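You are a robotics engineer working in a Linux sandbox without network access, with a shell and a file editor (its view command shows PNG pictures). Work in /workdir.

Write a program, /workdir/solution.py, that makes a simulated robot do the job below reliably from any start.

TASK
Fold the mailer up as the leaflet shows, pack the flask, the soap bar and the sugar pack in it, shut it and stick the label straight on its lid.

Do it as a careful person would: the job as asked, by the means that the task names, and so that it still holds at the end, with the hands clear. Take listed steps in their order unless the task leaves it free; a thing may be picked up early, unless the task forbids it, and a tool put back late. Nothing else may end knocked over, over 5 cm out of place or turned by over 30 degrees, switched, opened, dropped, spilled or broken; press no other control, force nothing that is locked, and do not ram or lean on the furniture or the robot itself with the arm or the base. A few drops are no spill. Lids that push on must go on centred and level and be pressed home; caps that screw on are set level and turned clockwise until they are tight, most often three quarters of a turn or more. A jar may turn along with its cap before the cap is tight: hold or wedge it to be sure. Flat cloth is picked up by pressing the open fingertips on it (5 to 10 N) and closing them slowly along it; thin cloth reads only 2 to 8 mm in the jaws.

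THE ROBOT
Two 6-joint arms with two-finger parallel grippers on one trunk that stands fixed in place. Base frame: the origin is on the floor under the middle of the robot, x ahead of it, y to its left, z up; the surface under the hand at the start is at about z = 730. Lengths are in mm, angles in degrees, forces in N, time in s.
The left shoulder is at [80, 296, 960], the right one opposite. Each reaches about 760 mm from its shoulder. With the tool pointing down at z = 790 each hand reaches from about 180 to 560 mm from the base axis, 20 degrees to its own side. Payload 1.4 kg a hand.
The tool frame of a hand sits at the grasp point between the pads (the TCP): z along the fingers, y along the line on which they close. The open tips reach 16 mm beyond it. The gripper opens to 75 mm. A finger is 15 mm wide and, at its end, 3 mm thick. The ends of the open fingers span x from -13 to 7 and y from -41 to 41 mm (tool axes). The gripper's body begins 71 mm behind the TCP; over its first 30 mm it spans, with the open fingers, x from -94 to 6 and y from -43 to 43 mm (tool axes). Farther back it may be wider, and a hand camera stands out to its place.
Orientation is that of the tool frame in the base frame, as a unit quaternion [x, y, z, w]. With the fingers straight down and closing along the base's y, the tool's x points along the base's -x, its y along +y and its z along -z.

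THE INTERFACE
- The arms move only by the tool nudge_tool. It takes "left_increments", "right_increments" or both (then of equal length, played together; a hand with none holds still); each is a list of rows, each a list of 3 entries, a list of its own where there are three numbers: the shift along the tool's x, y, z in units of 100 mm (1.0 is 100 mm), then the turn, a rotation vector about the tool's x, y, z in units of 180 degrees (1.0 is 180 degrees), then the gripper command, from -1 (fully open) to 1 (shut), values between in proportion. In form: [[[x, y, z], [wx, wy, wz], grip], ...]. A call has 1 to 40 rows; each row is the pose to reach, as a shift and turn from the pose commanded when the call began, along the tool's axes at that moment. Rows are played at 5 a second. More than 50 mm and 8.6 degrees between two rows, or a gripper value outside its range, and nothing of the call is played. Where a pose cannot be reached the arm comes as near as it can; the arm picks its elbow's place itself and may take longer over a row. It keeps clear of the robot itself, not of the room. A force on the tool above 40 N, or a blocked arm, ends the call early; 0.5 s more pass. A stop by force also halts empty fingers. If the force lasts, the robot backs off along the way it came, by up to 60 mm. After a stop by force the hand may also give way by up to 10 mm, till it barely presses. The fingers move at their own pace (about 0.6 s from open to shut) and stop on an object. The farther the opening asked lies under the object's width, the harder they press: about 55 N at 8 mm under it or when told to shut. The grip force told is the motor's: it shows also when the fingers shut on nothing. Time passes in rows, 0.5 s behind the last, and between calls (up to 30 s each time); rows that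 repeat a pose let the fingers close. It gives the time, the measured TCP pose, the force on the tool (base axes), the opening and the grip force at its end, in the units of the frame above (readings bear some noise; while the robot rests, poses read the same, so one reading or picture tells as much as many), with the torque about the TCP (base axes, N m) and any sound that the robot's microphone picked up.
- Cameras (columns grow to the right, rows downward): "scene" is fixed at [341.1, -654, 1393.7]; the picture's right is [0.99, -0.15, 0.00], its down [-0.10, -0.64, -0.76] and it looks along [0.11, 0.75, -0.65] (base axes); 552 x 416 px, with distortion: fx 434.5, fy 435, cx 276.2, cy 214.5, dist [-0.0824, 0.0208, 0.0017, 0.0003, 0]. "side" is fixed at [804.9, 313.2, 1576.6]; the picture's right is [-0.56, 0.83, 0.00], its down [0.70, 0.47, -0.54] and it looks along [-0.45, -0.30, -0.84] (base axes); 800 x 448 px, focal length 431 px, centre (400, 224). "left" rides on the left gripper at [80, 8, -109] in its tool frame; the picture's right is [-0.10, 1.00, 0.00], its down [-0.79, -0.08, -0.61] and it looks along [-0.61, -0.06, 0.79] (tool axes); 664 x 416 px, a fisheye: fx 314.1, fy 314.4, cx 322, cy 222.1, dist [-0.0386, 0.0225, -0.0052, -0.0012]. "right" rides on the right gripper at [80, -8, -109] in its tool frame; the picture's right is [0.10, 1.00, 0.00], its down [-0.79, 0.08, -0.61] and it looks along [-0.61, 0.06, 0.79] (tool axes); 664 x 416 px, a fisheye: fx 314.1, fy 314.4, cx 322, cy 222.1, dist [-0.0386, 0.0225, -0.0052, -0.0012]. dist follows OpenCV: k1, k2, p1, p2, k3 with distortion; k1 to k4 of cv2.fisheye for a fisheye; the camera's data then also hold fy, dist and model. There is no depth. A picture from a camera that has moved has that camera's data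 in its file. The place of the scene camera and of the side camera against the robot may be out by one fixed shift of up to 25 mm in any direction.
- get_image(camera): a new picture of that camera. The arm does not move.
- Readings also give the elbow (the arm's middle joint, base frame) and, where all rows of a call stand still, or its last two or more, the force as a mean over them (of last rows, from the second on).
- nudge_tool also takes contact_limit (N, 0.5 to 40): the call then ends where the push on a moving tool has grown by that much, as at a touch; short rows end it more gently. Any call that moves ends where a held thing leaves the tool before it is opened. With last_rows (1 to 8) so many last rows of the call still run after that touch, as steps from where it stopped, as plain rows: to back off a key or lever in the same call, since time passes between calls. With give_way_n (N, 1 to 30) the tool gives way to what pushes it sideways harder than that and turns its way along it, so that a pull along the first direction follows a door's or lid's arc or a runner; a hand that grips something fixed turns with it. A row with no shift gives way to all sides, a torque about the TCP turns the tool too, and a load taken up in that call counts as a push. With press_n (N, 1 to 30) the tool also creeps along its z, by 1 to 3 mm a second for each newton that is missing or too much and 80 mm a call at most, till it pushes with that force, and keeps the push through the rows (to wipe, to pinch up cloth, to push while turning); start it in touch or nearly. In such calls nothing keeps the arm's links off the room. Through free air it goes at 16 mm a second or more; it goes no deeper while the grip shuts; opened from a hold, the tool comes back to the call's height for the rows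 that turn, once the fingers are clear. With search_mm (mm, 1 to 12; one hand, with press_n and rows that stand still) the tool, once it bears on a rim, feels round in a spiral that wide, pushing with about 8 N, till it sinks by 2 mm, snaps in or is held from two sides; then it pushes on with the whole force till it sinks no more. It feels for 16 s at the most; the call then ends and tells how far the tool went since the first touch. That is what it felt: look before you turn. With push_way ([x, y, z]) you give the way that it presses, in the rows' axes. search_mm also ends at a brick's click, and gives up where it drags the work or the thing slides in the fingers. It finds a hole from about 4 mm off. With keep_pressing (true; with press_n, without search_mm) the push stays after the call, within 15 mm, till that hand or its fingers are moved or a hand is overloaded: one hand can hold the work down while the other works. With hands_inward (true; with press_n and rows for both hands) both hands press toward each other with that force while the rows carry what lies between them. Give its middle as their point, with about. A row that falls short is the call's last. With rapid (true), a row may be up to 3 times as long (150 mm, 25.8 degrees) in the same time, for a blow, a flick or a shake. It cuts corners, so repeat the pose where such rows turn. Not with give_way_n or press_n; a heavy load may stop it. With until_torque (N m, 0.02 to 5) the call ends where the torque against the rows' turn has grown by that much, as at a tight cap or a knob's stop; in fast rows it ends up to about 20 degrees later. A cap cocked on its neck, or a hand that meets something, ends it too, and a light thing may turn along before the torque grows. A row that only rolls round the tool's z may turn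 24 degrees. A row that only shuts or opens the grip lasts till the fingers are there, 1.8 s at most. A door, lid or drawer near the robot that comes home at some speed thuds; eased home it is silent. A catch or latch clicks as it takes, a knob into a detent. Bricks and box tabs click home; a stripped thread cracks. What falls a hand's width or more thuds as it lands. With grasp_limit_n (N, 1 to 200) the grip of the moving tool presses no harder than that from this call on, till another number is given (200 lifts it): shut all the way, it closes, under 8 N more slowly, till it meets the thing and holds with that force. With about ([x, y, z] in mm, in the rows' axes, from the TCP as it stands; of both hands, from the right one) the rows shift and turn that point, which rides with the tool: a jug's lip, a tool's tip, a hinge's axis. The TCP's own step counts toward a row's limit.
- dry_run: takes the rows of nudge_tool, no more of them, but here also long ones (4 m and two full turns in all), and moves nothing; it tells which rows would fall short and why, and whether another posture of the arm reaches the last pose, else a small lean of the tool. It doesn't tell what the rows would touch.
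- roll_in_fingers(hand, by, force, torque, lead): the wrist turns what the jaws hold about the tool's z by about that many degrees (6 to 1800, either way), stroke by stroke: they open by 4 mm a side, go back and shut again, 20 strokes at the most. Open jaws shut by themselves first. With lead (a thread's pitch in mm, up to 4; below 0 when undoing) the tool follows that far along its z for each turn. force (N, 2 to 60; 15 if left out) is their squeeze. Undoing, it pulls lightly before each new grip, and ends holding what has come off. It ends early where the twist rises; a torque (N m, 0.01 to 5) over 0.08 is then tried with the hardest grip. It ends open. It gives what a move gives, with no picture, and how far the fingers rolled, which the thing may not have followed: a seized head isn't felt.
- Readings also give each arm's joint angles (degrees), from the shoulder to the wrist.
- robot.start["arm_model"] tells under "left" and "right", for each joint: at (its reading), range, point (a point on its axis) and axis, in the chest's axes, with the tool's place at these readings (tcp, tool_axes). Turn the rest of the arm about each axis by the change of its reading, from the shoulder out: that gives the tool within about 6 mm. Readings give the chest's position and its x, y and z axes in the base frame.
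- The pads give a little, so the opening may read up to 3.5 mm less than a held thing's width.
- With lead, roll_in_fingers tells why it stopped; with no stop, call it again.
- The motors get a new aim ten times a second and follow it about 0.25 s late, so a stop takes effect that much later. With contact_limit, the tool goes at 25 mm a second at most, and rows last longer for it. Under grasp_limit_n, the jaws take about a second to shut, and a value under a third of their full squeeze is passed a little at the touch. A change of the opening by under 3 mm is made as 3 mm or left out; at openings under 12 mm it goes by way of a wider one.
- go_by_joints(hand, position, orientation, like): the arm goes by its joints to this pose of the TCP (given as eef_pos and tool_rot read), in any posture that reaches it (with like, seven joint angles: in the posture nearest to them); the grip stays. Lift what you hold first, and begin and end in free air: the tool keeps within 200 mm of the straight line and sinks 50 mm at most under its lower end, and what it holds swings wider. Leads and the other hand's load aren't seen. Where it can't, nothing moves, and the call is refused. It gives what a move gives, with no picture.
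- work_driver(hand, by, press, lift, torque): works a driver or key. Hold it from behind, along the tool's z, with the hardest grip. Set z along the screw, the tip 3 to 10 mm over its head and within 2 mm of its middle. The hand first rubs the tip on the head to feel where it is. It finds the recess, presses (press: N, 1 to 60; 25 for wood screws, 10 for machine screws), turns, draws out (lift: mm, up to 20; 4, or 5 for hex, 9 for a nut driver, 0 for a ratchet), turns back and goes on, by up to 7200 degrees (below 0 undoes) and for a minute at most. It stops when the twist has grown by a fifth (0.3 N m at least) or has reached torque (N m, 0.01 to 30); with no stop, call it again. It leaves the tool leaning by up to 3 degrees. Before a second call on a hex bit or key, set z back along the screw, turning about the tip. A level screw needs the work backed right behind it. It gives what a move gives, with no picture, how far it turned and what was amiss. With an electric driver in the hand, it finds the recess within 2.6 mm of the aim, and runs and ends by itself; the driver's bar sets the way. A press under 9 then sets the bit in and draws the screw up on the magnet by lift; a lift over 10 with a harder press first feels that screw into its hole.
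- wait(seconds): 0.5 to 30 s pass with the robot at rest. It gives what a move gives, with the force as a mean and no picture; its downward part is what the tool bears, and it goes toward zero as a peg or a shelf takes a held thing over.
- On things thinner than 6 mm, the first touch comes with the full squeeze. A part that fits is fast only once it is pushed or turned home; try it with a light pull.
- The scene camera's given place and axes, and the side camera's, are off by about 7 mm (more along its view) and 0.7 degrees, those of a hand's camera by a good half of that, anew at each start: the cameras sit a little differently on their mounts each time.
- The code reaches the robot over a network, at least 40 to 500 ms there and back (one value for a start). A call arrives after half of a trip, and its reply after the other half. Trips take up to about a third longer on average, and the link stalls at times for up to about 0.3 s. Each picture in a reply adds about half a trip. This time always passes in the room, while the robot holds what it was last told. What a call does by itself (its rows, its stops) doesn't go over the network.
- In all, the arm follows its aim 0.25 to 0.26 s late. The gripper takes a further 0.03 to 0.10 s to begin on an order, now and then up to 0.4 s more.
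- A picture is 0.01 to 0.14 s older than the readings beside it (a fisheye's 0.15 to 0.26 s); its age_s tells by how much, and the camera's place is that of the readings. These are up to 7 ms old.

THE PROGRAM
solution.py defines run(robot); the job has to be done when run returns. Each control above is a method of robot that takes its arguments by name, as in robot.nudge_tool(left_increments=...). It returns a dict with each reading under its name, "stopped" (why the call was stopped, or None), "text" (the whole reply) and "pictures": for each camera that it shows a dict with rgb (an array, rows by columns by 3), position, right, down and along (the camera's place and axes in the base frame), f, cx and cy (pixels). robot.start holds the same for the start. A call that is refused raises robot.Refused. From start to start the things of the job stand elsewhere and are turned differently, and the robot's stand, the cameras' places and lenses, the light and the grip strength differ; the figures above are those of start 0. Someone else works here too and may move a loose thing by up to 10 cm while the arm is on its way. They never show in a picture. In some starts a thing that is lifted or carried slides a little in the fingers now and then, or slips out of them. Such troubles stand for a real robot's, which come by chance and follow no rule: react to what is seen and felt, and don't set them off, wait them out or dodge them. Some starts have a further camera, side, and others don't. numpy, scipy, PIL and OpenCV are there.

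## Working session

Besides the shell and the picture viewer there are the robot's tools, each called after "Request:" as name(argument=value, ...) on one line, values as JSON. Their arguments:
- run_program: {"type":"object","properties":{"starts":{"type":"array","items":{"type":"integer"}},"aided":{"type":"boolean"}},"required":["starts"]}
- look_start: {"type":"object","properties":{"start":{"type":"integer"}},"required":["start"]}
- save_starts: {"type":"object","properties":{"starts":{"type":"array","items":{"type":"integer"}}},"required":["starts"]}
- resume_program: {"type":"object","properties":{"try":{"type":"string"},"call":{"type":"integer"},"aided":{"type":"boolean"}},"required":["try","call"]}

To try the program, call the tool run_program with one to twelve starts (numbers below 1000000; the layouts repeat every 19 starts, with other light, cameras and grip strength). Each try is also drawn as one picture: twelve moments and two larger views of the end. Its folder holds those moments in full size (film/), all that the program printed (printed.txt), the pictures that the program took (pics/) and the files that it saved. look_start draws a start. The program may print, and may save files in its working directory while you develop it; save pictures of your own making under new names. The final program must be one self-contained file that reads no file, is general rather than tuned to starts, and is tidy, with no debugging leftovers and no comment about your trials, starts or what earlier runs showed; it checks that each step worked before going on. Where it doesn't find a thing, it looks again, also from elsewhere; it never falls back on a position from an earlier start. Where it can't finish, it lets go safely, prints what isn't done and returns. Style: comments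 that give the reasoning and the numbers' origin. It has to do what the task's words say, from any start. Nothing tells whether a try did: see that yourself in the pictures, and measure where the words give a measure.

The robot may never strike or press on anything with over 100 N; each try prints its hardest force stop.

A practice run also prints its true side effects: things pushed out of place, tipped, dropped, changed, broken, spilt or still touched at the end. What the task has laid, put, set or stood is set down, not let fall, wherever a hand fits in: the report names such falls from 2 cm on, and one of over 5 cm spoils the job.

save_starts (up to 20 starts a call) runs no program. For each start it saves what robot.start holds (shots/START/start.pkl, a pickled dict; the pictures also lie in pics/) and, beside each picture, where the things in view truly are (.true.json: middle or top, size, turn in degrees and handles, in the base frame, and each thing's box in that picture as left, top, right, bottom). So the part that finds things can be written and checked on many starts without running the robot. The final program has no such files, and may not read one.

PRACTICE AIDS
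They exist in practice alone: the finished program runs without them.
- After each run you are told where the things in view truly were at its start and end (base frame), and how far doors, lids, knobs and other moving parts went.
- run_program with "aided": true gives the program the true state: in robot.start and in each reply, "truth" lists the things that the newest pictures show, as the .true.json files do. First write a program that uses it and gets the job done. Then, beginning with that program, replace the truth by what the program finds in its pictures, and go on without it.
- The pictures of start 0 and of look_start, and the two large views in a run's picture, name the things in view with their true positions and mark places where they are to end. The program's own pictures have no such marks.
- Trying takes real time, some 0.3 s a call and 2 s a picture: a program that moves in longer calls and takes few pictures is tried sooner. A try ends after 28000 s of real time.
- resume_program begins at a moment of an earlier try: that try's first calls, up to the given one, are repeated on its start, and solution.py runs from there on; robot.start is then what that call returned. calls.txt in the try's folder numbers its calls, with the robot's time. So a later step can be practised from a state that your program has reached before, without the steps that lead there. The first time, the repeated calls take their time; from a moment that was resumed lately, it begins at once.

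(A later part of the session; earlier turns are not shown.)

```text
truly, at the start (base frame, mm): mailer middle [330.0, -24.0, 732.0], turned -73.0 degrees; flask middle [256.0, 361.0, 740.0], turned -165.0 degrees; mailer inside top [334.0, -23.0, 733.0], turned -73.0 degrees; soap bar middle [439.0, 330.0, 740.0], turned -91.0 degrees; sugar pack middle [508.0, 229.0, 740.0], turned 16.0 degrees; label middle [283.0, -303.0, 805.0], turned -111.0 degrees; mailer front wall middle [244.0, -50.0, 732.0], turned to 0.0 degrees (shut 90.0, open 0.0); mailer right front ear middle [282.0, -171.0, 732.0], turned to 0.0 degrees (shut 90.0, open 0.0); mailer left front ear middle [208.0, 71.0, 732.0], turned to 0.0 degrees (shut 90.0, open 0.0); mailer right outer wall middle [369.0, -153.0, 732.0], turned to 0.0 degrees (shut 90.0, open 0.0); mailer left outer wall middle [291.0, 105.0, 732.0], turned to 0.0 degrees (shut 90.0, open 0.0); mailer back wall middle [417.0, 2.0, 732.0], turned to -0.0 degrees (shut 90.0, open 0.0); mailer right wall top middle [380.0, -187.0, 732.0], turned to -0.0 degrees (shut 90.0, open 0.0); mailer left wall top middle [281.0, 138.0, 732.0], turned to 0.0 degrees (shut 90.0, open 0.0); mailer left inner wall middle [271.0, 171.0, 732.0], turned to 0.0 degrees (shut 90.0, open 0.0); mailer right back ear middle [452.0, -119.0, 732.0], turned to -0.0 degrees (shut 90.0, open 0.0)
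truly, at the end (base frame, mm): mailer middle [359.0, -30.0, 731.0], turned -81.0 degrees; flask middle [370.0, -33.0, 743.0], turned -171.0 degrees; mailer inside top [363.0, -30.0, 733.0], turned -81.0 degrees; soap bar middle [383.0, -87.0, 743.0], turned -170.0 degrees; sugar pack middle [370.0, 26.0, 743.0], turned 5.0 degrees; label middle [300.0, -309.0, 805.0], turned -109.0 degrees; label feeder middle [339.0, -325.0, 767.0], turned -111.0 degrees; mailer right wall top middle [375.0, -129.0, 795.0], turned to 80.6 degrees (shut 90.0, open 0.0); mailer right front ear middle [342.0, -134.0, 762.0], turned to 89.5 degrees (shut 90.0, open 0.0); mailer right outer wall middle [375.0, -132.0, 763.0], turned to 89.6 degrees (shut 90.0, open 0.0); mailer right lid wing middle [370.0, -119.0, 778.0], turned to 95.4 degrees (shut 90.0, open 0.0); mailer right inner wall middle [374.0, -125.0, 765.0], turned to 98.6 degrees (shut 90.0, open 0.0); mailer right back ear middle [407.0, -124.0, 761.0], turned to 89.5 degrees (shut 90.0, open 0.0); mailer left wall top middle [343.0, 69.0, 795.0], turned to 81.1 degrees (shut 90.0, open 0.0); mailer left outer wall middle [342.0, 72.0, 763.0], turned to 89.6 degrees (shut 90.0, open 0.0); mailer left lid wing middle [342.0, 59.0, 778.0], turned to 92.7 degrees (shut 90.0, open 0.0)
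truly, parts that move: mailer front wall turns from 90 (shut) to 0 (open) degrees: 0 at the start, 0 to 142 on the way, 89.4 at the end; mailer right front ear turns from 90 (shut) to 0 (open) degrees: 0 at the start, -11.9 to 172 on the way, 89.5 at the end; mailer left front ear turns from 90 (shut) to 0 (open) degrees: 0 at the start, -11.9 to 172 on the way, 89.5 at the end; mailer right outer wall turns from 90 (shut) to 0 (open) degrees: 0 at the start, 0 to 90 on the way, 89.6 at the end; mailer left outer wall turns from 90 (shut) to 0 (open) degrees: 0 at the start, 0 to 90.4 on the way, 89.6 at the end; mailer back wall turns from 90 (shut) to 0 (open) degrees: -0 at the start, -0.1 to 91.3 on the way, 91.2 at the end; mailer right wall top turns from 90 (shut) to 0 (open) degrees: -0 at the start, -3.2 to 99.4 on the way, 80.6 at the end; mailer left wall top turns from 90 (shut) to 0 (open) degrees: 0 at the start, -2.8 to 100.6 on the way, 81.1 at the end

start 63: the program ran to its end; ended at 2052 s after 877 calls; force stops 2, the hardest at 397 N; side effects: none; picture: runs/096_start63/film.png
truly, at the start (base frame, mm): mailer middle [334.0, -68.0, 731.0], turned -99.0 degrees; flask middle [465.0, 206.0, 740.0], turned -18.0 degrees; mailer inside top [338.0, -68.0, 733.0], turned -99.0 degrees; soap bar middle [653.0, 300.0, 740.0], turned 170.0 degrees; sugar pack middle [236.0, 383.0, 740.0], turned 83.0 degrees; label middle [301.0, -401.0, 805.0], turned -102.0 degrees; mailer left inner wall middle [365.0, 134.0, 731.0], turned to 0.0 degrees (shut 90.0, open 0.0); mailer front wall middle [245.0, -54.0, 731.0], turned to 0.0 degrees (shut 90.0, open 0.0); mailer left wall top middle [360.0, 100.0, 731.0], turned to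 0.0 degrees (shut 90.0, open 0.0); mailer back wall middle [423.0, -82.0, 731.0], turned to -0.0 degrees (shut 90.0, open 0.0); mailer right outer wall middle [313.0, -201.0, 731.0], turned to -0.0 degrees (shut 90.0, open 0.0); mailer right front ear middle [226.0, -179.0, 731.0], turned to -0.0 degrees (shut 90.0, open 0.0); mailer left outer wall middle [355.0, 66.0, 731.0], turned to -0.0 degrees (shut 90.0, open 0.0); mailer right back ear middle [402.0, -206.0, 731.0], turned to 0.0 degrees (shut 90.0, open 0.0); mailer right wall top middle [308.0, -236.0, 731.0], turned to 0.0 degrees (shut 90.0, open 0.0); mailer left front ear middle [265.0, 71.0, 731.0], turned to -0.0 degrees (shut 90.0, open 0.0)
truly, at the end (base frame, mm): mailer middle [399.0, -14.0, 731.0], turned -94.0 degrees; flask middle [404.0, -19.0, 743.0], turned -3.0 degrees; mailer inside top [403.0, -15.0, 733.0], turned -94.0 degrees; soap bar middle [408.0, -75.0, 743.0], turned 178.0 degrees; sugar pack middle [416.0, 38.0, 743.0], turned -7.0 degrees; label middle [387.0, -23.0, 793.0], turned -94.0 degrees; label feeder middle [360.0, -413.0, 767.0], turned -102.0 degrees; mailer right wall top middle [393.0, -114.0, 795.0], turned to 80.5 degrees (shut 90.0, open 0.0); mailer left wall top middle [405.0, 86.0, 795.0], turned to 81.8 degrees (shut 90.0, open 0.0); mailer right outer wall middle [392.0, -118.0, 763.0], turned to 89.6 degrees (shut 90.0, open 0.0); mailer right front ear middle [360.0, -112.0, 762.0], turned to 89.5 degrees (shut 90.0, open 0.0); mailer right inner wall middle [393.0, -110.0, 765.0], turned to 98.8 degrees (shut 90.0, open 0.0); mailer right lid wing middle [394.0, -104.0, 769.0], turned to 95.8 degrees (shut 90.0, open 0.0); mailer left front ear middle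 [372.0, 88.0, 762.0], turned to 89.5 degrees (shut 90.0, open 0.0); mailer right back ear middle [425.0, -116.0, 761.0], turned to 89.5 degrees (shut 90.0, open 0.0); mailer left outer wall middle [406.0, 89.0, 763.0], turned to 89.6 degrees (shut 90.0, open 0.0)
truly, parts that move: mailer left inner wall turns from 90 (shut) to 0 (open) degrees: 0 at the start, 0 to 112.9 on the way, 97.5 at the end; mailer front wall turns from 90 (shut) to 0 (open) degrees: 0 at the start, 0 to 142.1 on the way, 89.4 at the end; mailer left wall top turns from 90 (shut) to 0 (open) degrees: 0 at the start, -2.8 to 98.1 on the way, 81.8 at the end; mailer back wall turns from 90 (shut) to 0 (open) degrees: -0 at the start, -0.1 to 91.2 on the way, 91 at the end; mailer right outer wall turns from 90 (shut) to 0 (open) degrees: -0 at the start, -0.1 to 90 on the way, 89.6 at the end; mailer right front ear turns from 90 (shut) to 0 (open) degrees: -0 at the start, -12.1 to 172 on the way, 89.5 at the end; mailer left outer wall turns from 90 (shut) to 0 (open) degrees: -0 at the start, -0 to 90.4 on the way, 89.6 at the end; mailer right back ear turns from 90 (shut) to 0 (open) degrees: 0 at the start, 0 to 172 on the way, 89.5 at the end

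start 45: the program ran to its end; ended at 1987 s after 794 calls; force stops 0; side effects: none; picture: runs/096_start45/film.png
truly, at the start (base frame, mm): mailer middle [311.0, -53.0, 731.0], turned -98.0 degrees; flask middle [297.0, 385.0, 740.0], turned 133.0 degrees; mailer inside top [315.0, -53.0, 733.0], turned -98.0 degrees; soap bar middle [556.0, 238.0, 740.0], turned 155.0 degrees; sugar pack middle [401.0, 263.0, 740.0], turned 10.0 degrees; label middle [304.0, -356.0, 805.0], turned -110.0 degrees; mailer front wall middle [222.0, -40.0, 731.0], turned to 0.0 degrees (shut 90.0, open 0.0); mailer right front ear middle [205.0, -165.0, 731.0], turned to -0.0 degrees (shut 90.0, open 0.0); mailer right outer wall middle [292.0, -187.0, 731.0], turned to -0.0 degrees (shut 90.0, open 0.0); mailer back wall middle [401.0, -66.0, 731.0], turned to -0.0 degrees (shut 90.0, open 0.0); mailer left inner wall middle [340.0, 149.0, 731.0], turned to 0.0 degrees (shut 90.0, open 0.0); mailer left front ear middle [241.0, 85.0, 731.0], turned to -0.0 degrees (shut 90.0, open 0.0); mailer right wall top middle [287.0, -221.0, 731.0], turned to 0.0 degrees (shut 90.0, open 0.0); mailer left outer wall middle [330.0, 81.0, 731.0], turned to -0.0 degrees (shut 90.0, open 0.0); mailer left wall top middle [335.0, 115.0, 731.0], turned to 0.0 degrees (shut 90.0, open 0.0); mailer right back ear middle [382.0, -190.0, 731.0], turned to 0.0 degrees (shut 90.0, open 0.0)
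truly, at the end (base frame, mm): mailer middle [385.0, 25.0, 731.0], turned -87.0 degrees; flask middle [389.0, 24.0, 743.0], turned -177.0 degrees; mailer inside top [389.0, 25.0, 733.0], turned -87.0 degrees; soap bar middle [398.0, -31.0, 743.0], turned -178.0 degrees; sugar pack middle [393.0, 81.0, 743.0], turned 1.0 degrees; label middle [387.0, 4.0, 794.0], turned -88.0 degrees; label feeder middle [360.0, -377.0, 767.0], turned -110.0 degrees; mailer left wall top middle [380.0, 125.0, 795.0], turned to 82.7 degrees (shut 90.0, open 0.0); mailer left front ear middle [347.0, 123.0, 762.0], turned to 89.5 degrees (shut 90.0, open 0.0); mailer left outer wall middle [379.0, 129.0, 763.0], turned to 89.6 degrees (shut 90.0, open 0.0); mailer left inner wall middle [380.0, 121.0, 764.0], turned to 96.5 degrees (shut 90.0, open 0.0); mailer left lid wing middle [381.0, 114.0, 769.0], turned to 97.6 degrees (shut 90.0, open 0.0); mailer left back ear middle [412.0, 127.0, 761.0], turned to 89.5 degrees (shut 90.0, open 0.0); mailer right wall top middle [391.0, -75.0, 795.0], turned to 82.2 degrees (shut 90.0, open 0.0); mailer right front ear middle [358.0, -77.0, 762.0], turned to 89.5 degrees (shut 90.0, open 0.0); mailer right outer wall middle [391.0, -78.0, 763.0], turned to 89.6 degrees (shut 90.0, open 0.0)
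truly, parts that move: mailer front wall turns from 90 (shut) to 0 (open) degrees: 0 at the start, 0 to 141.2 on the way, 89.4 at the end; mailer right front ear turns from 90 (shut) to 0 (open) degrees: -0 at the start, -10.3 to 171.9 on the way, 89.5 at the end; mailer right outer wall turns from 90 (shut) to 0 (open) degrees: -0 at the start, -0 to 90.3 on the way, 89.6 at the end; mailer back wall turns from 90 (shut) to 0 (open) degrees: -0 at the start, -0.1 to 91.2 on the way, 90.9 at the end; mailer left inner wall turns from 90 (shut) to 0 (open) degrees: 0 at the start, -13.5 to 112.7 on the way, 96.5 at the end; mailer left front ear turns from 90 (shut) to 0 (open) degrees: -0 at the start, -10.3 to 172 on the way, 89.5 at the end; mailer right wall top turns from 90 (shut) to 0 (open) degrees: 0 at the start, -2.9 to 111.1 on the way, 82.2 at the end; mailer left outer wall turns from 90 (shut) to 0 (open) degrees: -0 at the start, -0 to 90.4 on the way, 89.6 at the end

start 51: the program ran to its end; ended at 2300 s after 868 calls; force stops 0; side effects: none; picture: runs/096_start51/film.png
truly, at the start (base frame, mm): mailer middle [283.0, -17.0, 731.0], turned -114.0 degrees; flask middle [287.0, 398.0, 740.0], turned -154.0 degrees; mailer inside top [287.0, -19.0, 733.0], turned -114.0 degrees; soap bar middle [598.0, 385.0, 740.0], turned 64.0 degrees; sugar pack middle [529.0, 215.0, 740.0], turned -71.0 degrees; label middle [279.0, -311.0, 805.0], turned -106.0 degrees; mailer front wall middle [200.0, 19.0, 731.0], turned to 0.0 degrees (shut 90.0, open 0.0); mailer back wall middle [366.0, -54.0, 731.0], turned to -0.0 degrees (shut 90.0, open 0.0); mailer right outer wall middle [228.0, -141.0, 731.0], turned to -0.0 degrees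 (shut 90.0, open 0.0); mailer right front ear middle [150.0, -96.0, 731.0], turned to -0.0 degrees (shut 90.0, open 0.0); mailer left inner wall middle [366.0, 169.0, 731.0], turned to 0.0 degrees (shut 90.0, open 0.0); mailer right back ear middle [313.0, -169.0, 731.0], turned to 0.0 degrees (shut 90.0, open 0.0); mailer right wall top middle [214.0, -173.0, 731.0], turned to 0.0 degrees (shut 90.0, open 0.0); mailer left wall top middle [352.0, 138.0, 731.0], turned to 0.0 degrees (shut 90.0, open 0.0); mailer left outer wall middle [338.0, 106.0, 731.0], turned to -0.0 degrees (shut 90.0, open 0.0); mailer right inner wall middle [200.0, -204.0, 731.0], turned to 0.0 degrees (shut 90.0, open 0.0)
truly, at the end (base frame, mm): mailer middle [367.0, 38.0, 731.0], turned -90.0 degrees; flask middle [372.0, 36.0, 743.0], turned 180.0 degrees; mailer inside top [371.0, 38.0, 733.0], turned -90.0 degrees; soap bar middle [382.0, -20.0, 743.0], turned 2.0 degrees; sugar pack middle [376.0, 93.0, 743.0], turned 0.0 degrees; label middle [359.0, 24.0, 794.0], turned -92.0 degrees; label feeder middle [336.0, -327.0, 767.0], turned -106.0 degrees; mailer left wall top middle [366.0, 139.0, 795.0], turned to 80.8 degrees (shut 90.0, open 0.0); mailer left front ear middle [333.0, 139.0, 762.0], turned to 89.5 degrees (shut 90.0, open 0.0); mailer left outer wall middle [366.0, 142.0, 763.0], turned to 89.6 degrees (shut 90.0, open 0.0); mailer left inner wall middle [366.0, 135.0, 765.0], turned to 98.5 degrees (shut 90.0, open 0.0); mailer left lid wing middle [367.0, 128.0, 769.0], turned to 95.5 degrees (shut 90.0, open 0.0); mailer left back ear middle [399.0, 139.0, 761.0], turned to 89.5 degrees (shut 90.0, open 0.0); mailer right wall top middle [367.0, -62.0, 795.0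], turned to 80.4 degrees (shut 90.0, open 0.0); mailer right front ear middle [334.0, -62.0, 762.0], turned to 89.5 degrees (shut 90.0, open 0.0); mailer right outer wall middle [367.0, -65.0, 763.0], turned to 89.6 degrees (shut 90.0, open 0.0)
truly, parts that move: mailer front wall turns from 90 (shut) to 0 (open) degrees: 0 at the start, 0 to 141.5 on the way, 89.4 at the end; mailer back wall turns from 90 (shut) to 0 (open) degrees: -0 at the start, -0.2 to 91.2 on the way, 91 at the end; mailer right outer wall turns from 90 (shut) to 0 (open) degrees: -0 at the start, -0 to 89.9 on the way, 89.6 at the end; mailer right front ear turns from 90 (shut) to 0 (open) degrees: -0 at the start, -10.9 to 172 on the way, 89.5 at the end; mailer left inner wall turns from 90 (shut) to 0 (open) degrees: 0 at the start, 0 to 119.6 on the way, 98.5 at the end; mailer right back ear turns from 90 (shut) to 0 (open) degrees: 0 at the start, 0 to 159.7 on the way, 89.5 at the end; mailer right wall top turns from 90 (shut) to 0 (open) degrees: 0 at the start, -3.1 to 101.4 on the way, 80.4 at the end; mailer left wall top turns from 90 (shut) to 0 (open) degrees: 0 at the start, -2.9 to 99.3 on the way, 80.8 at the end

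start 21: the program ran to its end; ended at 2266 s after 922 calls; force stops 0; side effects: none; picture: runs/096_start21/film.png
truly, at the start (base frame, mm): mailer middle [356.0, 137.0, 731.0], turned -130.0 degrees; flask middle [368.0, 407.0, 740.0], turned 121.0 degrees; mailer inside top [359.0, 135.0, 733.0], turned -130.0 degrees; soap bar middle [594.0, 221.0, 740.0], turned -85.0 degrees; sugar pack middle [521.0, 373.0, 740.0], turned 175.0 degrees; label middle [368.0, -313.0, 805.0], turned -117.0 degrees; mailer right wall top middle [247.0, 6.0, 731.0], turned to 0.0 degrees (shut 90.0, open 0.0); mailer right inner wall middle [226.0, -20.0, 731.0], turned to 0.0 degrees (shut 90.0, open 0.0); mailer front wall middle [287.0, 195.0, 731.0], turned to 0.0 degrees (shut 90.0, open 0.0); mailer left front ear middle [368.0, 291.0, 731.0], turned to -0.0 degrees (shut 90.0, open 0.0); mailer right outer wall middle [270.0, 33.0, 731.0], turned to -0.0 degrees (shut 90.0, open 0.0); mailer right back ear middle [344.0, -17.0, 731.0], turned to 0.0 degrees (shut 90.0, open 0.0); mailer right front ear middle [207.0, 97.0, 731.0], turned to -0.0 degrees (shut 90.0, open 0.0); mailer left outer wall middle [442.0, 241.0, 731.0], turned to -0.0 degrees (shut 90.0, open 0.0); mailer right lid wing middle [421.0, -67.0, 731.0], turned to 0.0 degrees (shut 90.0, open 0.0); mailer left wall top middle [464.0, 268.0, 731.0], turned to 0.0 degrees (shut 90.0, open 0.0)
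truly, at the end (base frame, mm): mailer middle [367.0, 69.0, 731.0], turned -89.0 degrees; flask middle [373.0, 68.0, 743.0], turned -180.0 degrees; mailer inside top [371.0, 69.0, 733.0], turned -89.0 degrees; soap bar middle [373.0, 13.0, 743.0], turned 0.0 degrees; sugar pack middle [379.0, 124.0, 743.0], turned 178.0 degrees; label middle [370.0, 53.0, 794.0], turned -90.0 degrees; label feeder middle [422.0, -340.0, 767.0], turned -117.0 degrees; mailer left wall top middle [365.0, 169.0, 795.0], turned to 81.3 degrees (shut 90.0, open 0.0); mailer left front ear middle [332.0, 168.0, 762.0], turned to 89.5 degrees (shut 90.0, open 0.0); mailer left outer wall middle [365.0, 172.0, 763.0], turned to 89.6 degrees (shut 90.0, open 0.0); mailer left inner wall middle [365.0, 165.0, 765.0], turned to 98.0 degrees (shut 90.0, open 0.0); mailer left lid wing middle [366.0, 158.0, 769.0], turned to 97.8 degrees (shut 90.0, open 0.0); mailer left back ear middle [397.0, 169.0, 761.0], turned to 89.5 degrees (shut 90.0, open 0.0); mailer lid middle [368.0, 69.0, 792.0], turned to 91.5 degrees (shut 90.0, open 0.0); mailer front wall middle [308.0, 67.0, 763.0], turned to 89.4 degrees (shut 90.0, open 0.0); mailer tuck flap middle [311.0, 67.0, 762.0], turned to 88.1 degrees (shut 90.0, open 0.0)
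truly, parts that move: mailer right wall top turns from 90 (shut) to 0 (open) degrees: 0 at the start, -3 to 100.1 on the way, 81.4 at the end; mailer right inner wall turns from 90 (shut) to 0 (open) degrees: 0 at the start, 0 to 112.8 on the way, 97.9 at the end; mailer front wall turns from 90 (shut) to 0 (open) degrees: 0 at the start, 0 to 140.8 on the way, 89.4 at the end; mailer left front ear turns from 90 (shut) to 0 (open) degrees: -0 at the start, -9.3 to 172 on the way, 89.5 at the end; mailer right outer wall turns from 90 (shut) to 0 (open) degrees: -0 at the start, -0.1 to 90.2 on the way, 89.6 at the end; mailer right back ear turns from 90 (shut) to 0 (open) degrees: 0 at the start, 0 to 172 on the way, 89.5 at the end; mailer right front ear turns from 90 (shut) to 0 (open) degrees: -0 at the start, -9.3 to 172 on the way, 89.5 at the end; mailer left outer wall turns from 90 (shut) to 0 (open) degrees: -0 at the start, -0.1 to 90.5 on the way, 89.6 at the end

start 24: the program ran to its end; ended at 1995 s after 795 calls; force stops 0; side effects: none; picture: runs/096_start24/film.png
truly, at the start (base frame, mm): mailer middle [300.0, -69.0, 731.0], turned -109.0 degrees; flask middle [366.0, 363.0, 740.0], turned 14.0 degrees; mailer inside top [304.0, -70.0, 733.0], turned -109.0 degrees; soap bar middle [527.0, 206.0, 740.0], turned -82.0 degrees; sugar pack middle [340.0, 210.0, 740.0], turned 99.0 degrees; label middle [388.0, -403.0, 805.0], turned -102.0 degrees; mailer left inner wall middle [367.0, 124.0, 731.0], turned to 0.0 degrees (shut 90.0, open 0.0); mailer left wall top middle [356.0, 92.0, 731.0], turned to 0.0 degrees (shut 90.0, open 0.0); mailer left outer wall middle [344.0, 59.0, 731.0], turned to -0.0 degrees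 (shut 90.0, open 0.0); mailer left front ear middle [257.0, 80.0, 731.0], turned to -0.0 degrees (shut 90.0, open 0.0); mailer left back ear middle [425.0, 21.0, 731.0], turned to 0.0 degrees (shut 90.0, open 0.0); mailer front wall middle [215.0, -39.0, 731.0], turned to 0.0 degrees (shut 90.0, open 0.0); mailer right outer wall middle [256.0, -196.0, 731.0], turned to -0.0 degrees (shut 90.0, open 0.0); mailer right front ear middle [174.0, -159.0, 731.0], turned to -0.0 degrees (shut 90.0, open 0.0); mailer right wall top middle [244.0, -229.0, 731.0], turned to 0.0 degrees (shut 90.0, open 0.0); mailer back wall middle [385.0, -99.0, 731.0], turned to -0.0 degrees (shut 90.0, open 0.0)
truly, at the end (base frame, mm): mailer middle [362.0, -5.0, 731.0], turned -90.0 degrees; flask middle [371.0, -7.0, 743.0], turned 0.0 degrees; mailer inside top [366.0, -5.0, 733.0], turned -90.0 degrees; soap bar middle [377.0, -61.0, 743.0], turned 2.0 degrees; sugar pack middle [374.0, 49.0, 743.0], turned 178.0 degrees; label middle [365.0, -23.0, 794.0], turned -90.0 degrees; label feeder middle [447.0, -415.0, 767.0], turned -102.0 degrees; mailer right wall top middle [362.0, -105.0, 795.0], turned to 80.5 degrees (shut 90.0, open 0.0); mailer right outer wall middle [362.0, -108.0, 763.0], turned to 89.6 degrees (shut 90.0, open 0.0); mailer right front ear middle [329.0, -105.0, 762.0], turned to 89.5 degrees (shut 90.0, open 0.0); mailer left wall top middle [362.0, 95.0, 795.0], turned to 81.5 degrees (shut 90.0, open 0.0); mailer right inner wall middle [362.0, -101.0, 765.0], turned to 98.7 degrees (shut 90.0, open 0.0); mailer right lid wing middle [362.0, -94.0, 769.0], turned to 96.4 degrees (shut 90.0, open 0.0); mailer right back ear middle [394.0, -105.0, 761.0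], turned to 89.5 degrees (shut 90.0, open 0.0); mailer left front ear middle [329.0, 95.0, 762.0], turned to 89.5 degrees (shut 90.0, open 0.0); mailer left outer wall middle [362.0, 99.0, 763.0], turned to 89.6 degrees (shut 90.0, open 0.0)
truly, parts that move: mailer left inner wall turns from 90 (shut) to 0 (open) degrees: 0 at the start, -18 to 143 on the way, 97.8 at the end; mailer left wall top turns from 90 (shut) to 0 (open) degrees: 0 at the start, -2.7 to 108.4 on the way, 81.5 at the end; mailer left outer wall turns from 90 (shut) to 0 (open) degrees: -0 at the start, -0 to 90.4 on the way, 89.6 at the end; mailer left front ear turns from 90 (shut) to 0 (open) degrees: -0 at the start, -10.9 to 172 on the way, 89.5 at the end; mailer left back ear turns from 90 (shut) to 0 (open) degrees: 0 at the start, 0 to 172 on the way, 89.5 at the end; mailer front wall turns from 90 (shut) to 0 (open) degrees: 0 at the start, 0 to 141.5 on the way, 89.4 at the end; mailer right outer wall turns from 90 (shut) to 0 (open) degrees: -0 at the start, -0 to 90.2 on the way, 89.6 at the end; mailer right front ear turns from 90 (shut) to 0 (open) degrees: -0 at the start, -10.9 to 171.9 on the way, 89.5 at the end
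```

```bash
cd /workdir && cp -r src old/src_096 && export OMP_NUM_THREADS=1; tools/ov.sh 96 2>&1 | cut -c1-220 | head -70; python3 tools/stops.py 96 2>&1 | cut -c1-260 | head -30
```

```text
== 096_start21 last [921] DONE 20 stick_label 2s
[354] T setting the fr: no hand can get at the front wall
[615] heard click, click']
[660] heard click, click']
== 096_start22 last [931] DONE 20 stick_label 2s
[583] heard click, click']
[654] heard click, click']
== 096_start24 last [794] DONE 20 stick_label 2s
[498] heard click, click']
[544] heard click, click']
== 096_start27 last [974] DONE 20 stick_label 2s
[123] T creasing the r: the left hand cannot reach that far (joints [ 63.  81.  16.  77. 105.  50.])
[622] heard click, click']
[667] T rolling the ri: the right inner wall has not come down
[670] heard click, click']
== 096_start28 last [892] DONE 20 stick_label 2s
[520] heard click, click']
[584] heard click, click']
== 096_start34 last [855] DONE 20 stick_label 1s
[544] heard click, click']
[585] heard click, click']
== 096_start45 last [793] DONE 20 stick_label 2s
[228] T creasing the r: the right hand cannot reach that far (joints [45. 77. 13. 86. 83. 37.])
[489] heard click, click']
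[536] heard click, click']
== 096_start49 last [1074] DONE 20 stick_label 3s
[339] T raising the fr: the right hand was stopped in row 11 (right hand): the force on the tool passed its limit at 40 N (the rea
[613] heard click, click']
[685] heard click, click']
[701] T packing the so: the soap bar is not properly in the jaws
[881] T folding the le: the left wing panel stands at 12 degrees, not 88 or more
[947] T shutting the l: the lid panel stands at 7 degrees, not 85 or more
== 096_start51 last [867] DONE 20 stick_label 2s
[554] heard click, click']
[601] heard click, click']
== 096_start56 last [988] DONE 20 stick_label 2s
[477] T creasing the r: the jaws do not close on the right side
[598] heard click, click']
[636] T rolling the ri: the right hand would meet the robot itself
[659] heard click, click']
[838] T folding the le: the left wing panel stands at 13 degrees, not 88 or more
== 096_start63 last [876] DONE 20 stick_label 2s
[486] heard click, click']
[557] heard click, click']
[594] T packing the su: the left hand was stopped in row 6 (left hand): the force on the tool passed its limit at 46 N (the readin
[643] T packing the su: the sugar pack is not properly in the jaws
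== 096_start74 last [775] DONE 20 stick_label 2s
[461] heard click, click']
[503] heard click, click']
96:21 517 l left hand out of reach, approached as far as the arm can: row 3 (row 3: the arm would meet the robot's body; short by 3.0 mm and 1.0 degrees) |9 rows; plat -4 at [176. 211. 838.  16.] guard 25 joint 35 [ 26.  25. 140.   7.  97.  19.]
96:21 518 l left hand out of reach, approached as far as the arm can: row 1 (row 1: the arm would meet the robot's body; short by 8.0 mm and 2.0 degrees) |6 rows; plat -6 at [174. 212. 838.  16.] guard 25 joint 35 [ 26.  25. 140.   7.  97.  19.]
96:22 618 r right hand out of reach, approached as far as the arm can: row 3 (row 3: the arm would meet the robot's body; short by 6.0 mm and 1.0 degrees) |9 rows; plat -6 at [ 174. -228.  842.   16.] guard 25 joint 33 [ 23.  23. 142.   6.  97.  15.]
96:22 619 r right hand out of reach, approached as far as the arm can: row 1 (row 1: the arm would meet the robot's body; short by 9.0 mm and 2.0 degrees) |6 rows; plat -8 at [ 172. -229.  842.   16.] guard 25 joint 33 [ 23.  23. 142.   7.  97.  15.]
96:24 544 r right hand out of reach, approached as far as the arm can: row 4 (row 4: the arm would meet the robot's body; short by 5.0 mm and 1.0 degrees) |9 rows; plat -6 at [ 174. -133.  854.   16.] guard 25 joint 46 [ 37.  28. 129.  21. 100.  38.]
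96:27 614 l left hand out of reach, approached as far as the arm can: row 2 (row 2: the arm would meet the robot's body; short by 4.0 mm and 1.0 degrees) |9 rows; plat -5 at [175. 135. 830.  16.] guard 25 joint 44 [ 39.  30. 131.  14. 106.  37.]
96:27 615 l left hand out of reach, approached as far as the arm can: row 1 (row 1: the arm would meet the robot's body; short by 8.0 mm and 1.0 degrees) |7 rows; plat -7 at [173. 136. 830.  16.] guard 25 joint 44 [ 39.  30. 131.  14. 106.  37.]
96:49 339 r stopped in row 11 (right hand): the force on the tool passed its limit at 40 N (the readings are from after the stop); the commanded pose is now the measured one |11 rows; plat 98 at [262.  76. 701.   0.] guard 25 joint 48 [42. 63. 86. 25. 50. -4.]
96:49 603 l left hand out of reach, approached as far as the arm can: row 4 (row 4: the arm would meet the robot's body; short by 7.0 mm and 1.0 degrees) |9 rows; plat -6 at [174. 129. 829.  16.] guard 25 joint 44 [ 38.  30. 131.  15. 106.  41.]
96:51 547 l left hand out of reach, approached as far as the arm can: row 2 (row 2: the arm would meet the robot's body; short by 7.0 mm and 1.0 degrees) |9 rows; plat -6 at [174. 152. 835.  16.] guard 25 joint 43 [ 38.  29. 132.  12. 103.  30.]
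96:51 548 l left hand out of reach, approached as far as the arm can: row 1 (row 1: the arm would meet the robot's body; short by 10.0 mm and 2.0 degrees) |7 rows; plat -8 at [172. 154. 835.  16.] guard 25 joint 43 [ 38.  29. 132.  13. 102.  30.]
96:56 633 r right hand out of reach, approached as far as the arm can: row 24 (row 24: the arm would meet the robot's body; short by 14.0 mm and 0.0 degrees) |29 rows; plat -6 at [174. -89. 855.  16.] guard 25 joint 22 [ 32.  25. 153. -50.  65.  60.]
96:56 634 r right hand out of reach, approached as far as the arm can: row 1 (row 1: the arm would meet the robot's body; short by 22.0 mm and 1.0 degrees) |5 rows; plat -6 at [174. -90. 845.  16.] guard 25 joint 22 [ 31.  28. 153. -54.  65.  60.]
96:63 251 l left hand out of reach, approached as far as the arm can: row 4 (row 4: the arm would meet the robot's body; short by 9.0 mm and 2.0 degrees) |6 rows; plat -6 at [158. -29. 803.   0.] guard 25 joint 48 [ 54.  37. 127.   8.  70. -38.]
96:63 265 l left hand out of reach, approached as far as the arm can: row 4 (row 4: the arm would meet the robot's body; short by 19.0 mm and 4.0 degrees) |6 rows; plat -9 at [155. -26. 801.   0.] guard 25 joint 48 [ 55.  37. 127.   8.  70. -38.]
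```

```bash
cd /workdir && export OMP_NUM_THREADS=1; cat > /tmp/fs.py <<'EOF'
import sys,re; sys.path.insert(0,'/workdir/tools')
from fast import *
def f(run):
    L=log(run); out=[]
    for i,(n,kw,r,ex) in enumerate(L):
        t=r.get('text','')
        if 'force on the tool' in t or 'block' in t or 'thud' in t or (r.get('stopped') and 'left the tool' not in r['stopped']): out.append(f"{run} {i} {n} {[k for k in kw]} {r.get('stopped')} | {[l for l in t.split(chr(10)) if 'stops so far' in l]}")
    return '\n'.join(out) or None
each(f,sys.argv[1] if len(sys.argv)==2 else sys.argv[1:])
EOF
python3 /tmp/fs.py 96 | cut -c1-420; cat tools/fast.py | head -30; tail -n 5 runs/096_start63/printed.txt; ls runs/096_start63
```

```text
96:28 447 nudge_tool ['right_increments'] stopped in row 8 (right hand): the force on the tool passed its limit at 40 N (the readings are from after the stop); the commanded pose is now the measured one | ['stops so far: 1, the hardest at 40 N']
96:49 339 nudge_tool ['right_increments', 'grasp_limit_n'] stopped in row 11 (right hand): the force on the tool passed its limit at 40 N (the readings are from after the stop); the commanded pose is now the measured one | ['stops so far: 1, the hardest at 40 N']
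96:63 594 nudge_tool ['left_increments'] stopped in row 6 (left hand): the force on the tool passed its limit at 46 N (the readings are from after the stop); the commanded pose is now the measured one | ['stops so far: 1, the hardest at 46 N']
96:63 644 go_by_joints ['hand', 'position', 'like', 'orientation'] stopped (left hand): the force on the tool passed its limit at 397 N (the readings are from after the stop); the commanded pose is now the measured one | ['stops so far: 2, the hardest at 397 N']
96:74 336 nudge_tool ['left_increments'] stopped in row 5 (left hand): the force on the tool passed its limit at 100 N (the readings are from after the stop); the commanded pose is now the measured one | ['stops so far: 1, the hardest at 100 N']
"""logs without decoding pictures; per-call records"""
import sys,re; sys.path.insert(0,'/workdir/tools')
import lib
from lib import *
from multiprocessing import Pool
@functools.lru_cache(2)
def rawlog(run): return sum([pickle.load(open(f,'rb')) for f in sorted(glob.glob(folder(run)+'/log?.pkl'))],[])
lib.log=rawlog
def runs(n): return sorted([f"{n}:{d.split('start')[-1]}" for d in glob.glob(f'/workdir/runs/{int(n):03d}_start*')],key=lambda r:int(r.split(':')[1]))
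def lines(run,pat): return [(int(re.match(r'\[(\d+)',l)[1]),l.strip()) for l in open(folder(run)+'/log.txt') if re.match(r'\[\d',l) and re.search(pat,l)]
class Run:
    def __init__(s,run): s.name=run; s.S=states(run); s.TT=truths(run); s.b=up(bot_from(run,'end')); s.n0=min(s.S)
    def ref(s,n):
        set_state(s.b,s.S[n][1]); s.G=s.b.tracker.M@inv(tpose(s.TT[n-s.n0]['mailer']))
    def hand(s,n): return 'left' if 'left_increments' in s.S[n][4] else 'right' if 'right_increments' in s.S[n][4] else None
    def pose(s,n,h):
        ang,ex,r,nm,kw=s.S[n]; a=s.b.arms[h]; set_state(s.b,ex); return inv(s.G@tpose(s.TT[n-s.n0]['mailer']))@a.true_pose(np.array(r[h+'_joint angles'])[a.USED],0)
    def tip(s,n,h,p=TIP): return apply(s.pose(n,h),p)
    def ang(s,n,*k): return [round(s.S[n][0].get(x,0)) for x in k]
    def width(s,n,h): return s.S[n][2][h+'_grip_width']
def each(f,n):
    with Pool(2) as p:
        for r in p.imap(f,runs(n) if not isinstance(n,list) else n):
            if r: print(r,flush=True)
calls.txt
film
film.png
log.txt
log0.pkl
log1.pkl
log2.pkl
mark_0.pkl
mark_1.pkl
mark_10.pkl
mark_11.pkl
mark_12.pkl
mark_13.pkl
mark_14.pkl
mark_15.pkl
mark_16.pkl
mark_17.pkl
mark_18.pkl
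mark_19.pkl
mark_2.pkl
mark_20.pkl
mark_3.pkl
mark_4.pkl
mark_5.pkl
mark_6.pkl
mark_7.pkl
mark_8.pkl
mark_9.pkl
mark_end.pkl
pics
printed.txt
solution.py
```

```bash
cd /workdir && export OMP_NUM_THREADS=1; cat > /tmp/cc.py <<'EOF'
import sys,re; sys.path.insert(0,'/workdir/tools')
from fast import *
run,lo,hi=sys.argv[1],int(sys.argv[2]),int(sys.argv[3]); R=Run(run); frame=len(sys.argv)>4 and sys.argv[4]
for n in range(lo,hi+1):
    ang,ex,r,nm,kw=R.S[n]; h=R.hand(n) or kw.get('hand')
    if not h: print(n,nm,kw.get('camera','')); continue
    R.ref(n); a=R.b.arms[h]; q=np.array(r[h+'_joint angles'])[a.USED]; T=a.true_pose(q,0)
    nx=R.S[n+1][1][h]; Tt=a.true_pose(nx['told'],0)
    F=inv(R.b.tracker.M) if frame=='M' else np.eye(4)
    t=R.TT[n-R.n0].get(frame) if frame else None
    print(n,h[0],nm[:2],len(kw.get(h+'_increments',[])),'tip',apply(F@T,TIP).round().astype(int),'told',apply(F@Tt,TIP).round().astype(int),f"w{r[h+'_grip_width']:.0f} g{r[h+'_grip_force']:.0f}",'F',np.round(r[h+'_force']).astype(int),'q',q.round().astype(int),'STOP' if r['stopped'] else '',*([np.int_(t['centre']),t['yaw'],t.get('tilt')] if t else []),*([R.ang(n,*sys.argv[5].split(','))] if len(sys.argv)>5 else []))
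EOF
python3 /tmp/cc.py 96:74 328 342 M 'left outer,left top,left inner'; python3 tools/lg.py 96:63 560 665 | cut -c1-150 | sed -E 's/ M\[.*//'; python3 /tmp/cc.py 96:63 588 597 'sugar pack';  python3 /tmp/cc.py 96:63 637 650 'sugar pack'
```

```text
328 get_image left
329 l nu 5 tip [-191  -14   99] told [-191  -17   89] w56 g0 F [2 2 2] q [ -2  33 101  46  57 -13]  [36, -2, 38]
330 get_image left
331 l nu 2 tip [-174  -11   75] told [-173  -12   66] w56 g0 F [0 0 3] q [  1  35 103  40  57 -10]  [36, -2, 38]
332 l nu 7 tip [-162   -3   55] told [-161   -9   45] w56 g0 F [1 2 2] q [  3  38 105  34  57  -7]  [36, -2, 38]
333 l nu 7 tip [-150   -1   33] told [-149   -4   25] w56 g0 F [-2  0  2] q [  5  41 105  30  57  -5]  [36, -2, 38]
334 l nu 10 tip [-144    1   42] told [-150    1   34] w2 g58 F [1 2 4] q [  4  40 105  30  54  -4]  [46, 8, 1]
335 l nu 13 tip [-164    0    4] told [-171  -20  -26] w6 g58 F [ 0  4 11] q [  7  42 107  23  68  -2]  [4, 82, -15]
336 l nu 23 tip [-169   -2    8] told [-169   -2    8] w2 g58 F [-5  0  2] q [ 11  39 108  24  80   0] STOP [2, 74, 2]
337 l go 0 tip [-169   -2    8] told [-169   -2    8] w2 g58 F [0 1 1] q [ 11  39 108  24  79  -1]  [2, 74, 2]
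338 wait 
339 wait 
340 l nu 26 tip [-141   -1   55] told [-126    8   67] w2 g58 F [ 1  2 -4] q [ 32  40  96  44 117  15]  [50, 60, 4]
341 l nu 13 tip [-160   -2   35] told [-156    4   41] w2 g58 F [ 6 -3 -1] q [ 22  36 105  32  99   6]  [27, 66, 4]
342 l nu 7 tip [-155   -1   34] told [-154    1   34] w44 g0 F [0 0 0] q [ 22  36 105  32  98   6]  [23, 50, 13]
[565] look s 118 off[-12 9 1] li~0  riw=99 row=90 rwt=80
[565] DONE 12 fold_right_side 5s
[565] site 374 -2 -93 c0.0
[567] find soap 0.85 [4 -2 0]
[567] soap bar -1 33 1
[577] look l 140 off[-14 6 1]  
[587] find soap 0.74 [2 -0 -0]
[587] DONE 13 load 3s
[587] site 373 -5 -93 c0.0
[589] find suga 0.49 [-1 1 -0]
[589] sugar pack 1 33 0.4
[594] ODD ['stopped in row 6 (left hand): the force on the tool passed its limit a']
[594] Trouble with packing the sugar pack: the left hand was stopped in row 6 (left hand): the force on the tool passed its limit at 46 N (the reading
[605] look ls 240  li~-1  M387,-11,731 -94
[610] look rs 363  li~-2  
[610] site 374 -5 -93 c0.0
[613] find suga 0.71 [-0 2 -0]
[615] find suga 0.86 [2 -2 -0]
[615] sugar pack 1 33 1
[616] ODD ['left hand out of reach, approached as far as the arm can: row 1 (row 1']
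[643] Trouble with packing the sugar pack: the sugar pack is not properly in the jaws
[644] ODD ['stopped (left hand): the force on the tool passed its limit at 397 N (']
[648] ODD ['left hand out of reach, approached as far as the arm can: row 14 (row ']
[654] look ls 213  li~-1  
[659] look rs 329  li~-2  
[659] site 374 -6 -93 c0.0
[662] find suga 0.56 [0 -0 0]
[662] sugar pack 1 33 1
588 l nu 25 tip [244 389 822] told [242 389 815] w75 g0 F [ 1 -1  3] q [-18  12 127  45  94 -15]  [236 383 740] 83.0 0
589 get_image left
590 l nu 22 tip [230 392 800] told [231 394 801] w71 g0 F [4 2 0] q [-10 -16 160  20 122  72]  [236 383 740] 83.0 0
591 get_image left
592 l nu 1 tip [216 391 773] told [221 396 773] w71 g0 F [ 1 -2  2] q [-10  -9 163  12 122  72]  [239 381 740] 83.0 0
593 l nu 6 tip [224 392 755] told [221 392 753] w71 g0 F [1 0 4] q [-10  -2 164   2 122  72]  [281 347 740] 80.0 0
594 l nu 6 tip [226 395 754] told [226 395 754] w71 g0 F [-1 -3  6] q [ -8   0 165   0 124  73] STOP [282 348 740] 80.0 0
595 l go 0 tip [225 394 754] told [226 395 754] w71 g0 F [ 0 -1  2] q [ -8   0 165   0 124  73]  [283 348 740] 80.0 0
596 wait 
597 l nu 3 tip [225 395 754] told [227 396 753] w75 g0 F [-2 -2  3] q [ -8   0 165   0 124  72]  [284 348 740] 79.0 0
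637 l nu 14 tip [238 353 864] told [236 351 856] w71 g0 F [0 1 3] q [-17 -24 145  39  86 -12]  [284 348 740] 79.0 0
638 l nu 13 tip [238 353 864] told [236 351 856] w71 g0 F [0 0 2] q [-17 -24 145  39  86 -12]  [284 348 740] 79.0 0
639 l nu 16 tip [238 353 864] told [236 351 855] w71 g0 F [-1  2  3] q [-17 -24 145  39  86 -12]  [284 348 740] 79.0 0
640 l nu 14 tip [237 353 863] told [236 351 855] w71 g0 F [0 1 2] q [-17 -24 145  39  86 -12]  [284 348 740] 79.0 0
641 l nu 13 tip [237 353 863] told [236 351 855] w71 g0 F [0 1 2] q [-17 -24 145  39  86 -12]  [284 348 740] 79.0 0
642 l nu 12 tip [237 353 863] told [236 351 855] w71 g0 F [0 1 3] q [-17 -24 145  39  86 -12]  [284 348 740] 79.0 0
643 l nu 18 tip [238 353 864] told [236 351 855] w62 g0 F [-1  1  2] q [-17 -24 145  39  86 -12]  [284 348 740] 79.0 0
644 l go 0 tip [247 341 757] told [273 355 737] w62 g0 F [ 2 -2  3] q [  1   7 151  14 113  56] STOP [288 350 740] 84.0 0
645 wait 
646 l nu 4 tip [244 339 756] told [273 355 737] w75 g0 F [ 0 -2 -2] q [  0   7 152  14 112  51]  [288 350 740] 84.0 0
647 l nu 7 tip [237 304 832] told [274 307 812] w75 g0 F [-1  2 -3] q [  9  -8 142  42 110  61]  [288 350 740] 84.0 0
648 l nu 16 tip [357 349 938] told [309 371 942] w75 g0 F [-10  -1  -5] q [ -5  30  77  84  91 -23]  [288 350 740] 84.0 0
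649 l go 0 tip [304 379 961] told [310 380 954] w75 g0 F [3 0 3] q [-14   6  98  73  91 -14]  [288 350 740] 84.0 0
650 wait 
```

```bash
cd /workdir && cat src/arm.py
```

```text
# ---------------------------------------------------------------- the arms

# What lies between a motor reading and the true pose of hand and camera: name, number of values,
# their spread. The task gives "some millimetres and mostly 2 to 6 degrees" for their sum.
ARM_ERRORS = (('zero', 6, (1.5, 1.5, 1.5, 3, 3, 3)),     # joint zeros, degrees
              ('gain', 6, 0.7),                          # degrees per radian of travel
              ('sag', 6, (0.01, 0.05, 0.1, 0.6, 0.6, 0.01)),   # degrees per N m of gravity
              ('play', 6, 0.07),                         # degrees behind the motor, beyond 0.1
              ('foot', 6, (6, 6, 4, 0.8, 0.8, 0.01)),    # the arm's mount on the trunk
              ('links', 4, 1.2),                         # mm
              ('mount', 6, (3, 3, 4, 0.4, 0.4, 0.4)))    # the camera on the hand
STIFFNESS = np.array([80, 80, 80, 10, 10, 10])            # N m per radian, from force against lag
STRAIGHT = np.array([0, 0, 90, 0, 90, 0.0])               # upper arm upright, the rest pointing ahead
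ARM_SPREAD = np.concatenate([np.broadcast_to(s, n) for _, n, s in ARM_ERRORS])
ARM_SPLIT = np.cumsum([n for _, n, _ in ARM_ERRORS])[:-1]


class Arm:
    """Kinematics of one arm, and what it was last told and last read."""
    USED = [0, 1, 3, 4, 5, 6]       # the model's third joint is a dummy

    def __init__(self, start, hand):
        self.hand = hand
        model = start['arm_model'][hand]
        chest = np.array(start['chest position'], float)
        self.at = np.array(model['at'])[self.USED]
        self.range = np.array(model['range'])[self.USED]
        self.point = np.array(model['point'])[self.USED] + chest
        self.axis = unit(np.array(model['axis'])[self.USED])
        self.home = pose(model['tcp'] + chest, Rotation.from_matrix(np.array(model['tool_axes']).T).as_matrix())
        self.lens = inv(self.home) @ Picture(hand, start['pictures'][hand]).given
        self.errors = np.zeros(len(ARM_SPREAD))
        self.q = self.at.copy()             # motor readings
        self.told = self.at.copy()          # the command, as joint angles
        self.adrift = True                  # the command is only roughly known
        self.goal = self.at.copy()          # where the last move was meant to end
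        self.way = np.zeros(6)              # which way each joint last ran
        # How far each joint stays behind its command, running backwards and forwards (degrees).
        self.lag = np.array([[0.45, 1.55, 1.05, 0.75, 0.78, 0.7], [0.45, 1.25, 0.75, 0.75, 0.78, 0.7]])
        self.opening = self.width = 75.0
        self.squeeze = 0.0
        self.push = np.zeros(6)             # the part of the command that only makes force
        self.load = np.zeros((0, 3))        # points of what the hand carries, in the tool frame
        self.straight = self.chain(STRAIGHT)

    def chain(self, q):
        T = np.eye(4)
        points, axes = np.empty((6, 3)), np.empty((6, 3))
        for j in range(6):
            points[j] = T[:3, :3] @ self.point[j] + T[:3, 3]
            axes[j] = T[:3, :3] @ self.axis[j]
            T = T @ turn_about(self.point[j], self.axis[j], q[j] - self.at[j])
        return T @ self.home, points, axes

    def read_pose(self, q):
        """The pose that the robot itself reckons for these joint angles."""
        return self.chain(q)[0]

    def true_pose(self, q=None, way=None, errors=None):
        q = self.q if q is None else q
        way = self.way if way is None else way
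        zero, gain, sag, play, foot, links, _ = np.split(self.errors if errors is None else errors, ARM_SPLIT)
        T, p, a = self.chain(q)
        # Rough link weights (N) are enough: they only shape the sag, whose size is fitted.
        weights = np.array([0, 12, 10, 4.5, 4, 7.5])
        centres = np.array([p[0], (p[1] + p[2]) / 2, (p[2] + p[3]) / 2, p[4], p[5], apply(T, [-38, 0, -100])])
        arms = (np.cumsum((weights[:, None] * centres)[::-1], 0)[::-1] - np.cumsum(weights[::-1])[::-1, None] * p) / 1000
        torque = arms[:, 0] * a[:, 1] - arms[:, 1] * a[:, 0]
        T, p, a = self.chain(q + zero + gain * np.radians(q - self.at) + sag * torque - (0.1 + play) * way)
        T[:3, 3] += links[:3] @ unit(p[2:5] - p[1:4]) + links[3] * a[1]
        return pose(p[0]) @ twist(foot) @ pose(-p[0]) @ T

    def camera(self, q=None, way=None, errors=None):
        errors = self.errors if errors is None else errors
        return self.true_pose(q, way, errors) @ self.lens @ twist(errors[-6:])

    def give(self, q, force, point):
        """How far the command has to lie beyond q (degrees) for this point of the tool to exert this force."""
        T, p, a = self.chain(q)
        return np.degrees(np.cross(a, apply(T, point) - p) @ force / 1000 / STIFFNESS)

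    def inverse(self, T):
        """Joint angles of the faultless arm for pose T, in closed form: a turning base, three
        parallel joints, and two wrist joints whose axes cross."""
        T0, p, a = self.straight
        wrist = np.array([p[4, 0], p[4, 1], p[5, 2]])
        w = apply(T, apply(inv(T0), wrist)) - p[0]
        bearing = np.degrees(np.arctan2(w[1], w[0]))
        R = rot('z', -bearing) @ T[:3, :3] @ T0[:3, :3].T
        dip, swing = np.arctan2(-R[2, 0], R[0, 0]), np.arcsin(np.clip(R[1, 0], -1, 1))
        roll = np.arctan2(-R[1, 2], R[1, 1])
        # In the arm's plane, as complex numbers: forwards is real, upwards imaginary.
        upper, fore, last = [complex(d[0], d[2]) for d in (p[2] - p[1], p[3] - p[2], wrist - p[3])]
        to = complex(np.hypot(w[0], w[1]) - (p[1, 0] - p[0, 0]), w[2] - (p[1, 2] - p[0, 2])) - last * np.exp(-1j * dip)
        cosine = (abs(to) ** 2 - abs(upper) ** 2 - abs(fore) ** 2) / (2 * abs(upper * fore))
        bend = np.arccos(np.clip(cosine, -1, 1)) - np.clip(3 * (cosine - 1), 0, 1)      # out of reach: the elbow bends back
        elbow = bend - np.angle(upper / fore)
        shoulder = np.angle((upper + fore * np.exp(-1j * elbow)) / to)
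        q = np.degrees([np.radians(bearing) * a[0, 2], shoulder, elbow, dip - shoulder - elbow, swing * a[4, 2], roll * a[5, 0]])
        return wrap(q) + STRAIGHT

    def solve(self, T, rounds=3):
        """Motor angles that truly give pose T; they may lie beyond the joints' ranges."""
        wanted = self.inverse(T)
        q = wanted - self.errors[:6]
        for _ in range(max(rounds, int(q[2] < 50)) if self.leeway(q) > -10 else 0):      # a stretched elbow magnifies small errors
            q = q + wrap(wanted - self.inverse(self.true_pose(q, 0)))
        return q

    def leeway(self, q):
        """Degrees to the nearest joint limit, less the friction lead; the elbow is straight at 14."""
        return min((q - self.range[:, 0]).min() - 2, (self.range[:, 1] - q).min() - 2, q[2] - 24)

    def take_reading(self, reply):
        q = np.array(reply[self.hand + '_joint angles'], float)[self.USED]
        self.way = np.clip(self.way + (q - self.q) / 0.15, -1, 1)
        self.q = q
        self.width = reply[self.hand + '_grip_width']
        self.squeeze = reply[self.hand + '_grip_force']
        self.force = np.array(reply[self.hand + '_force'], float)
```

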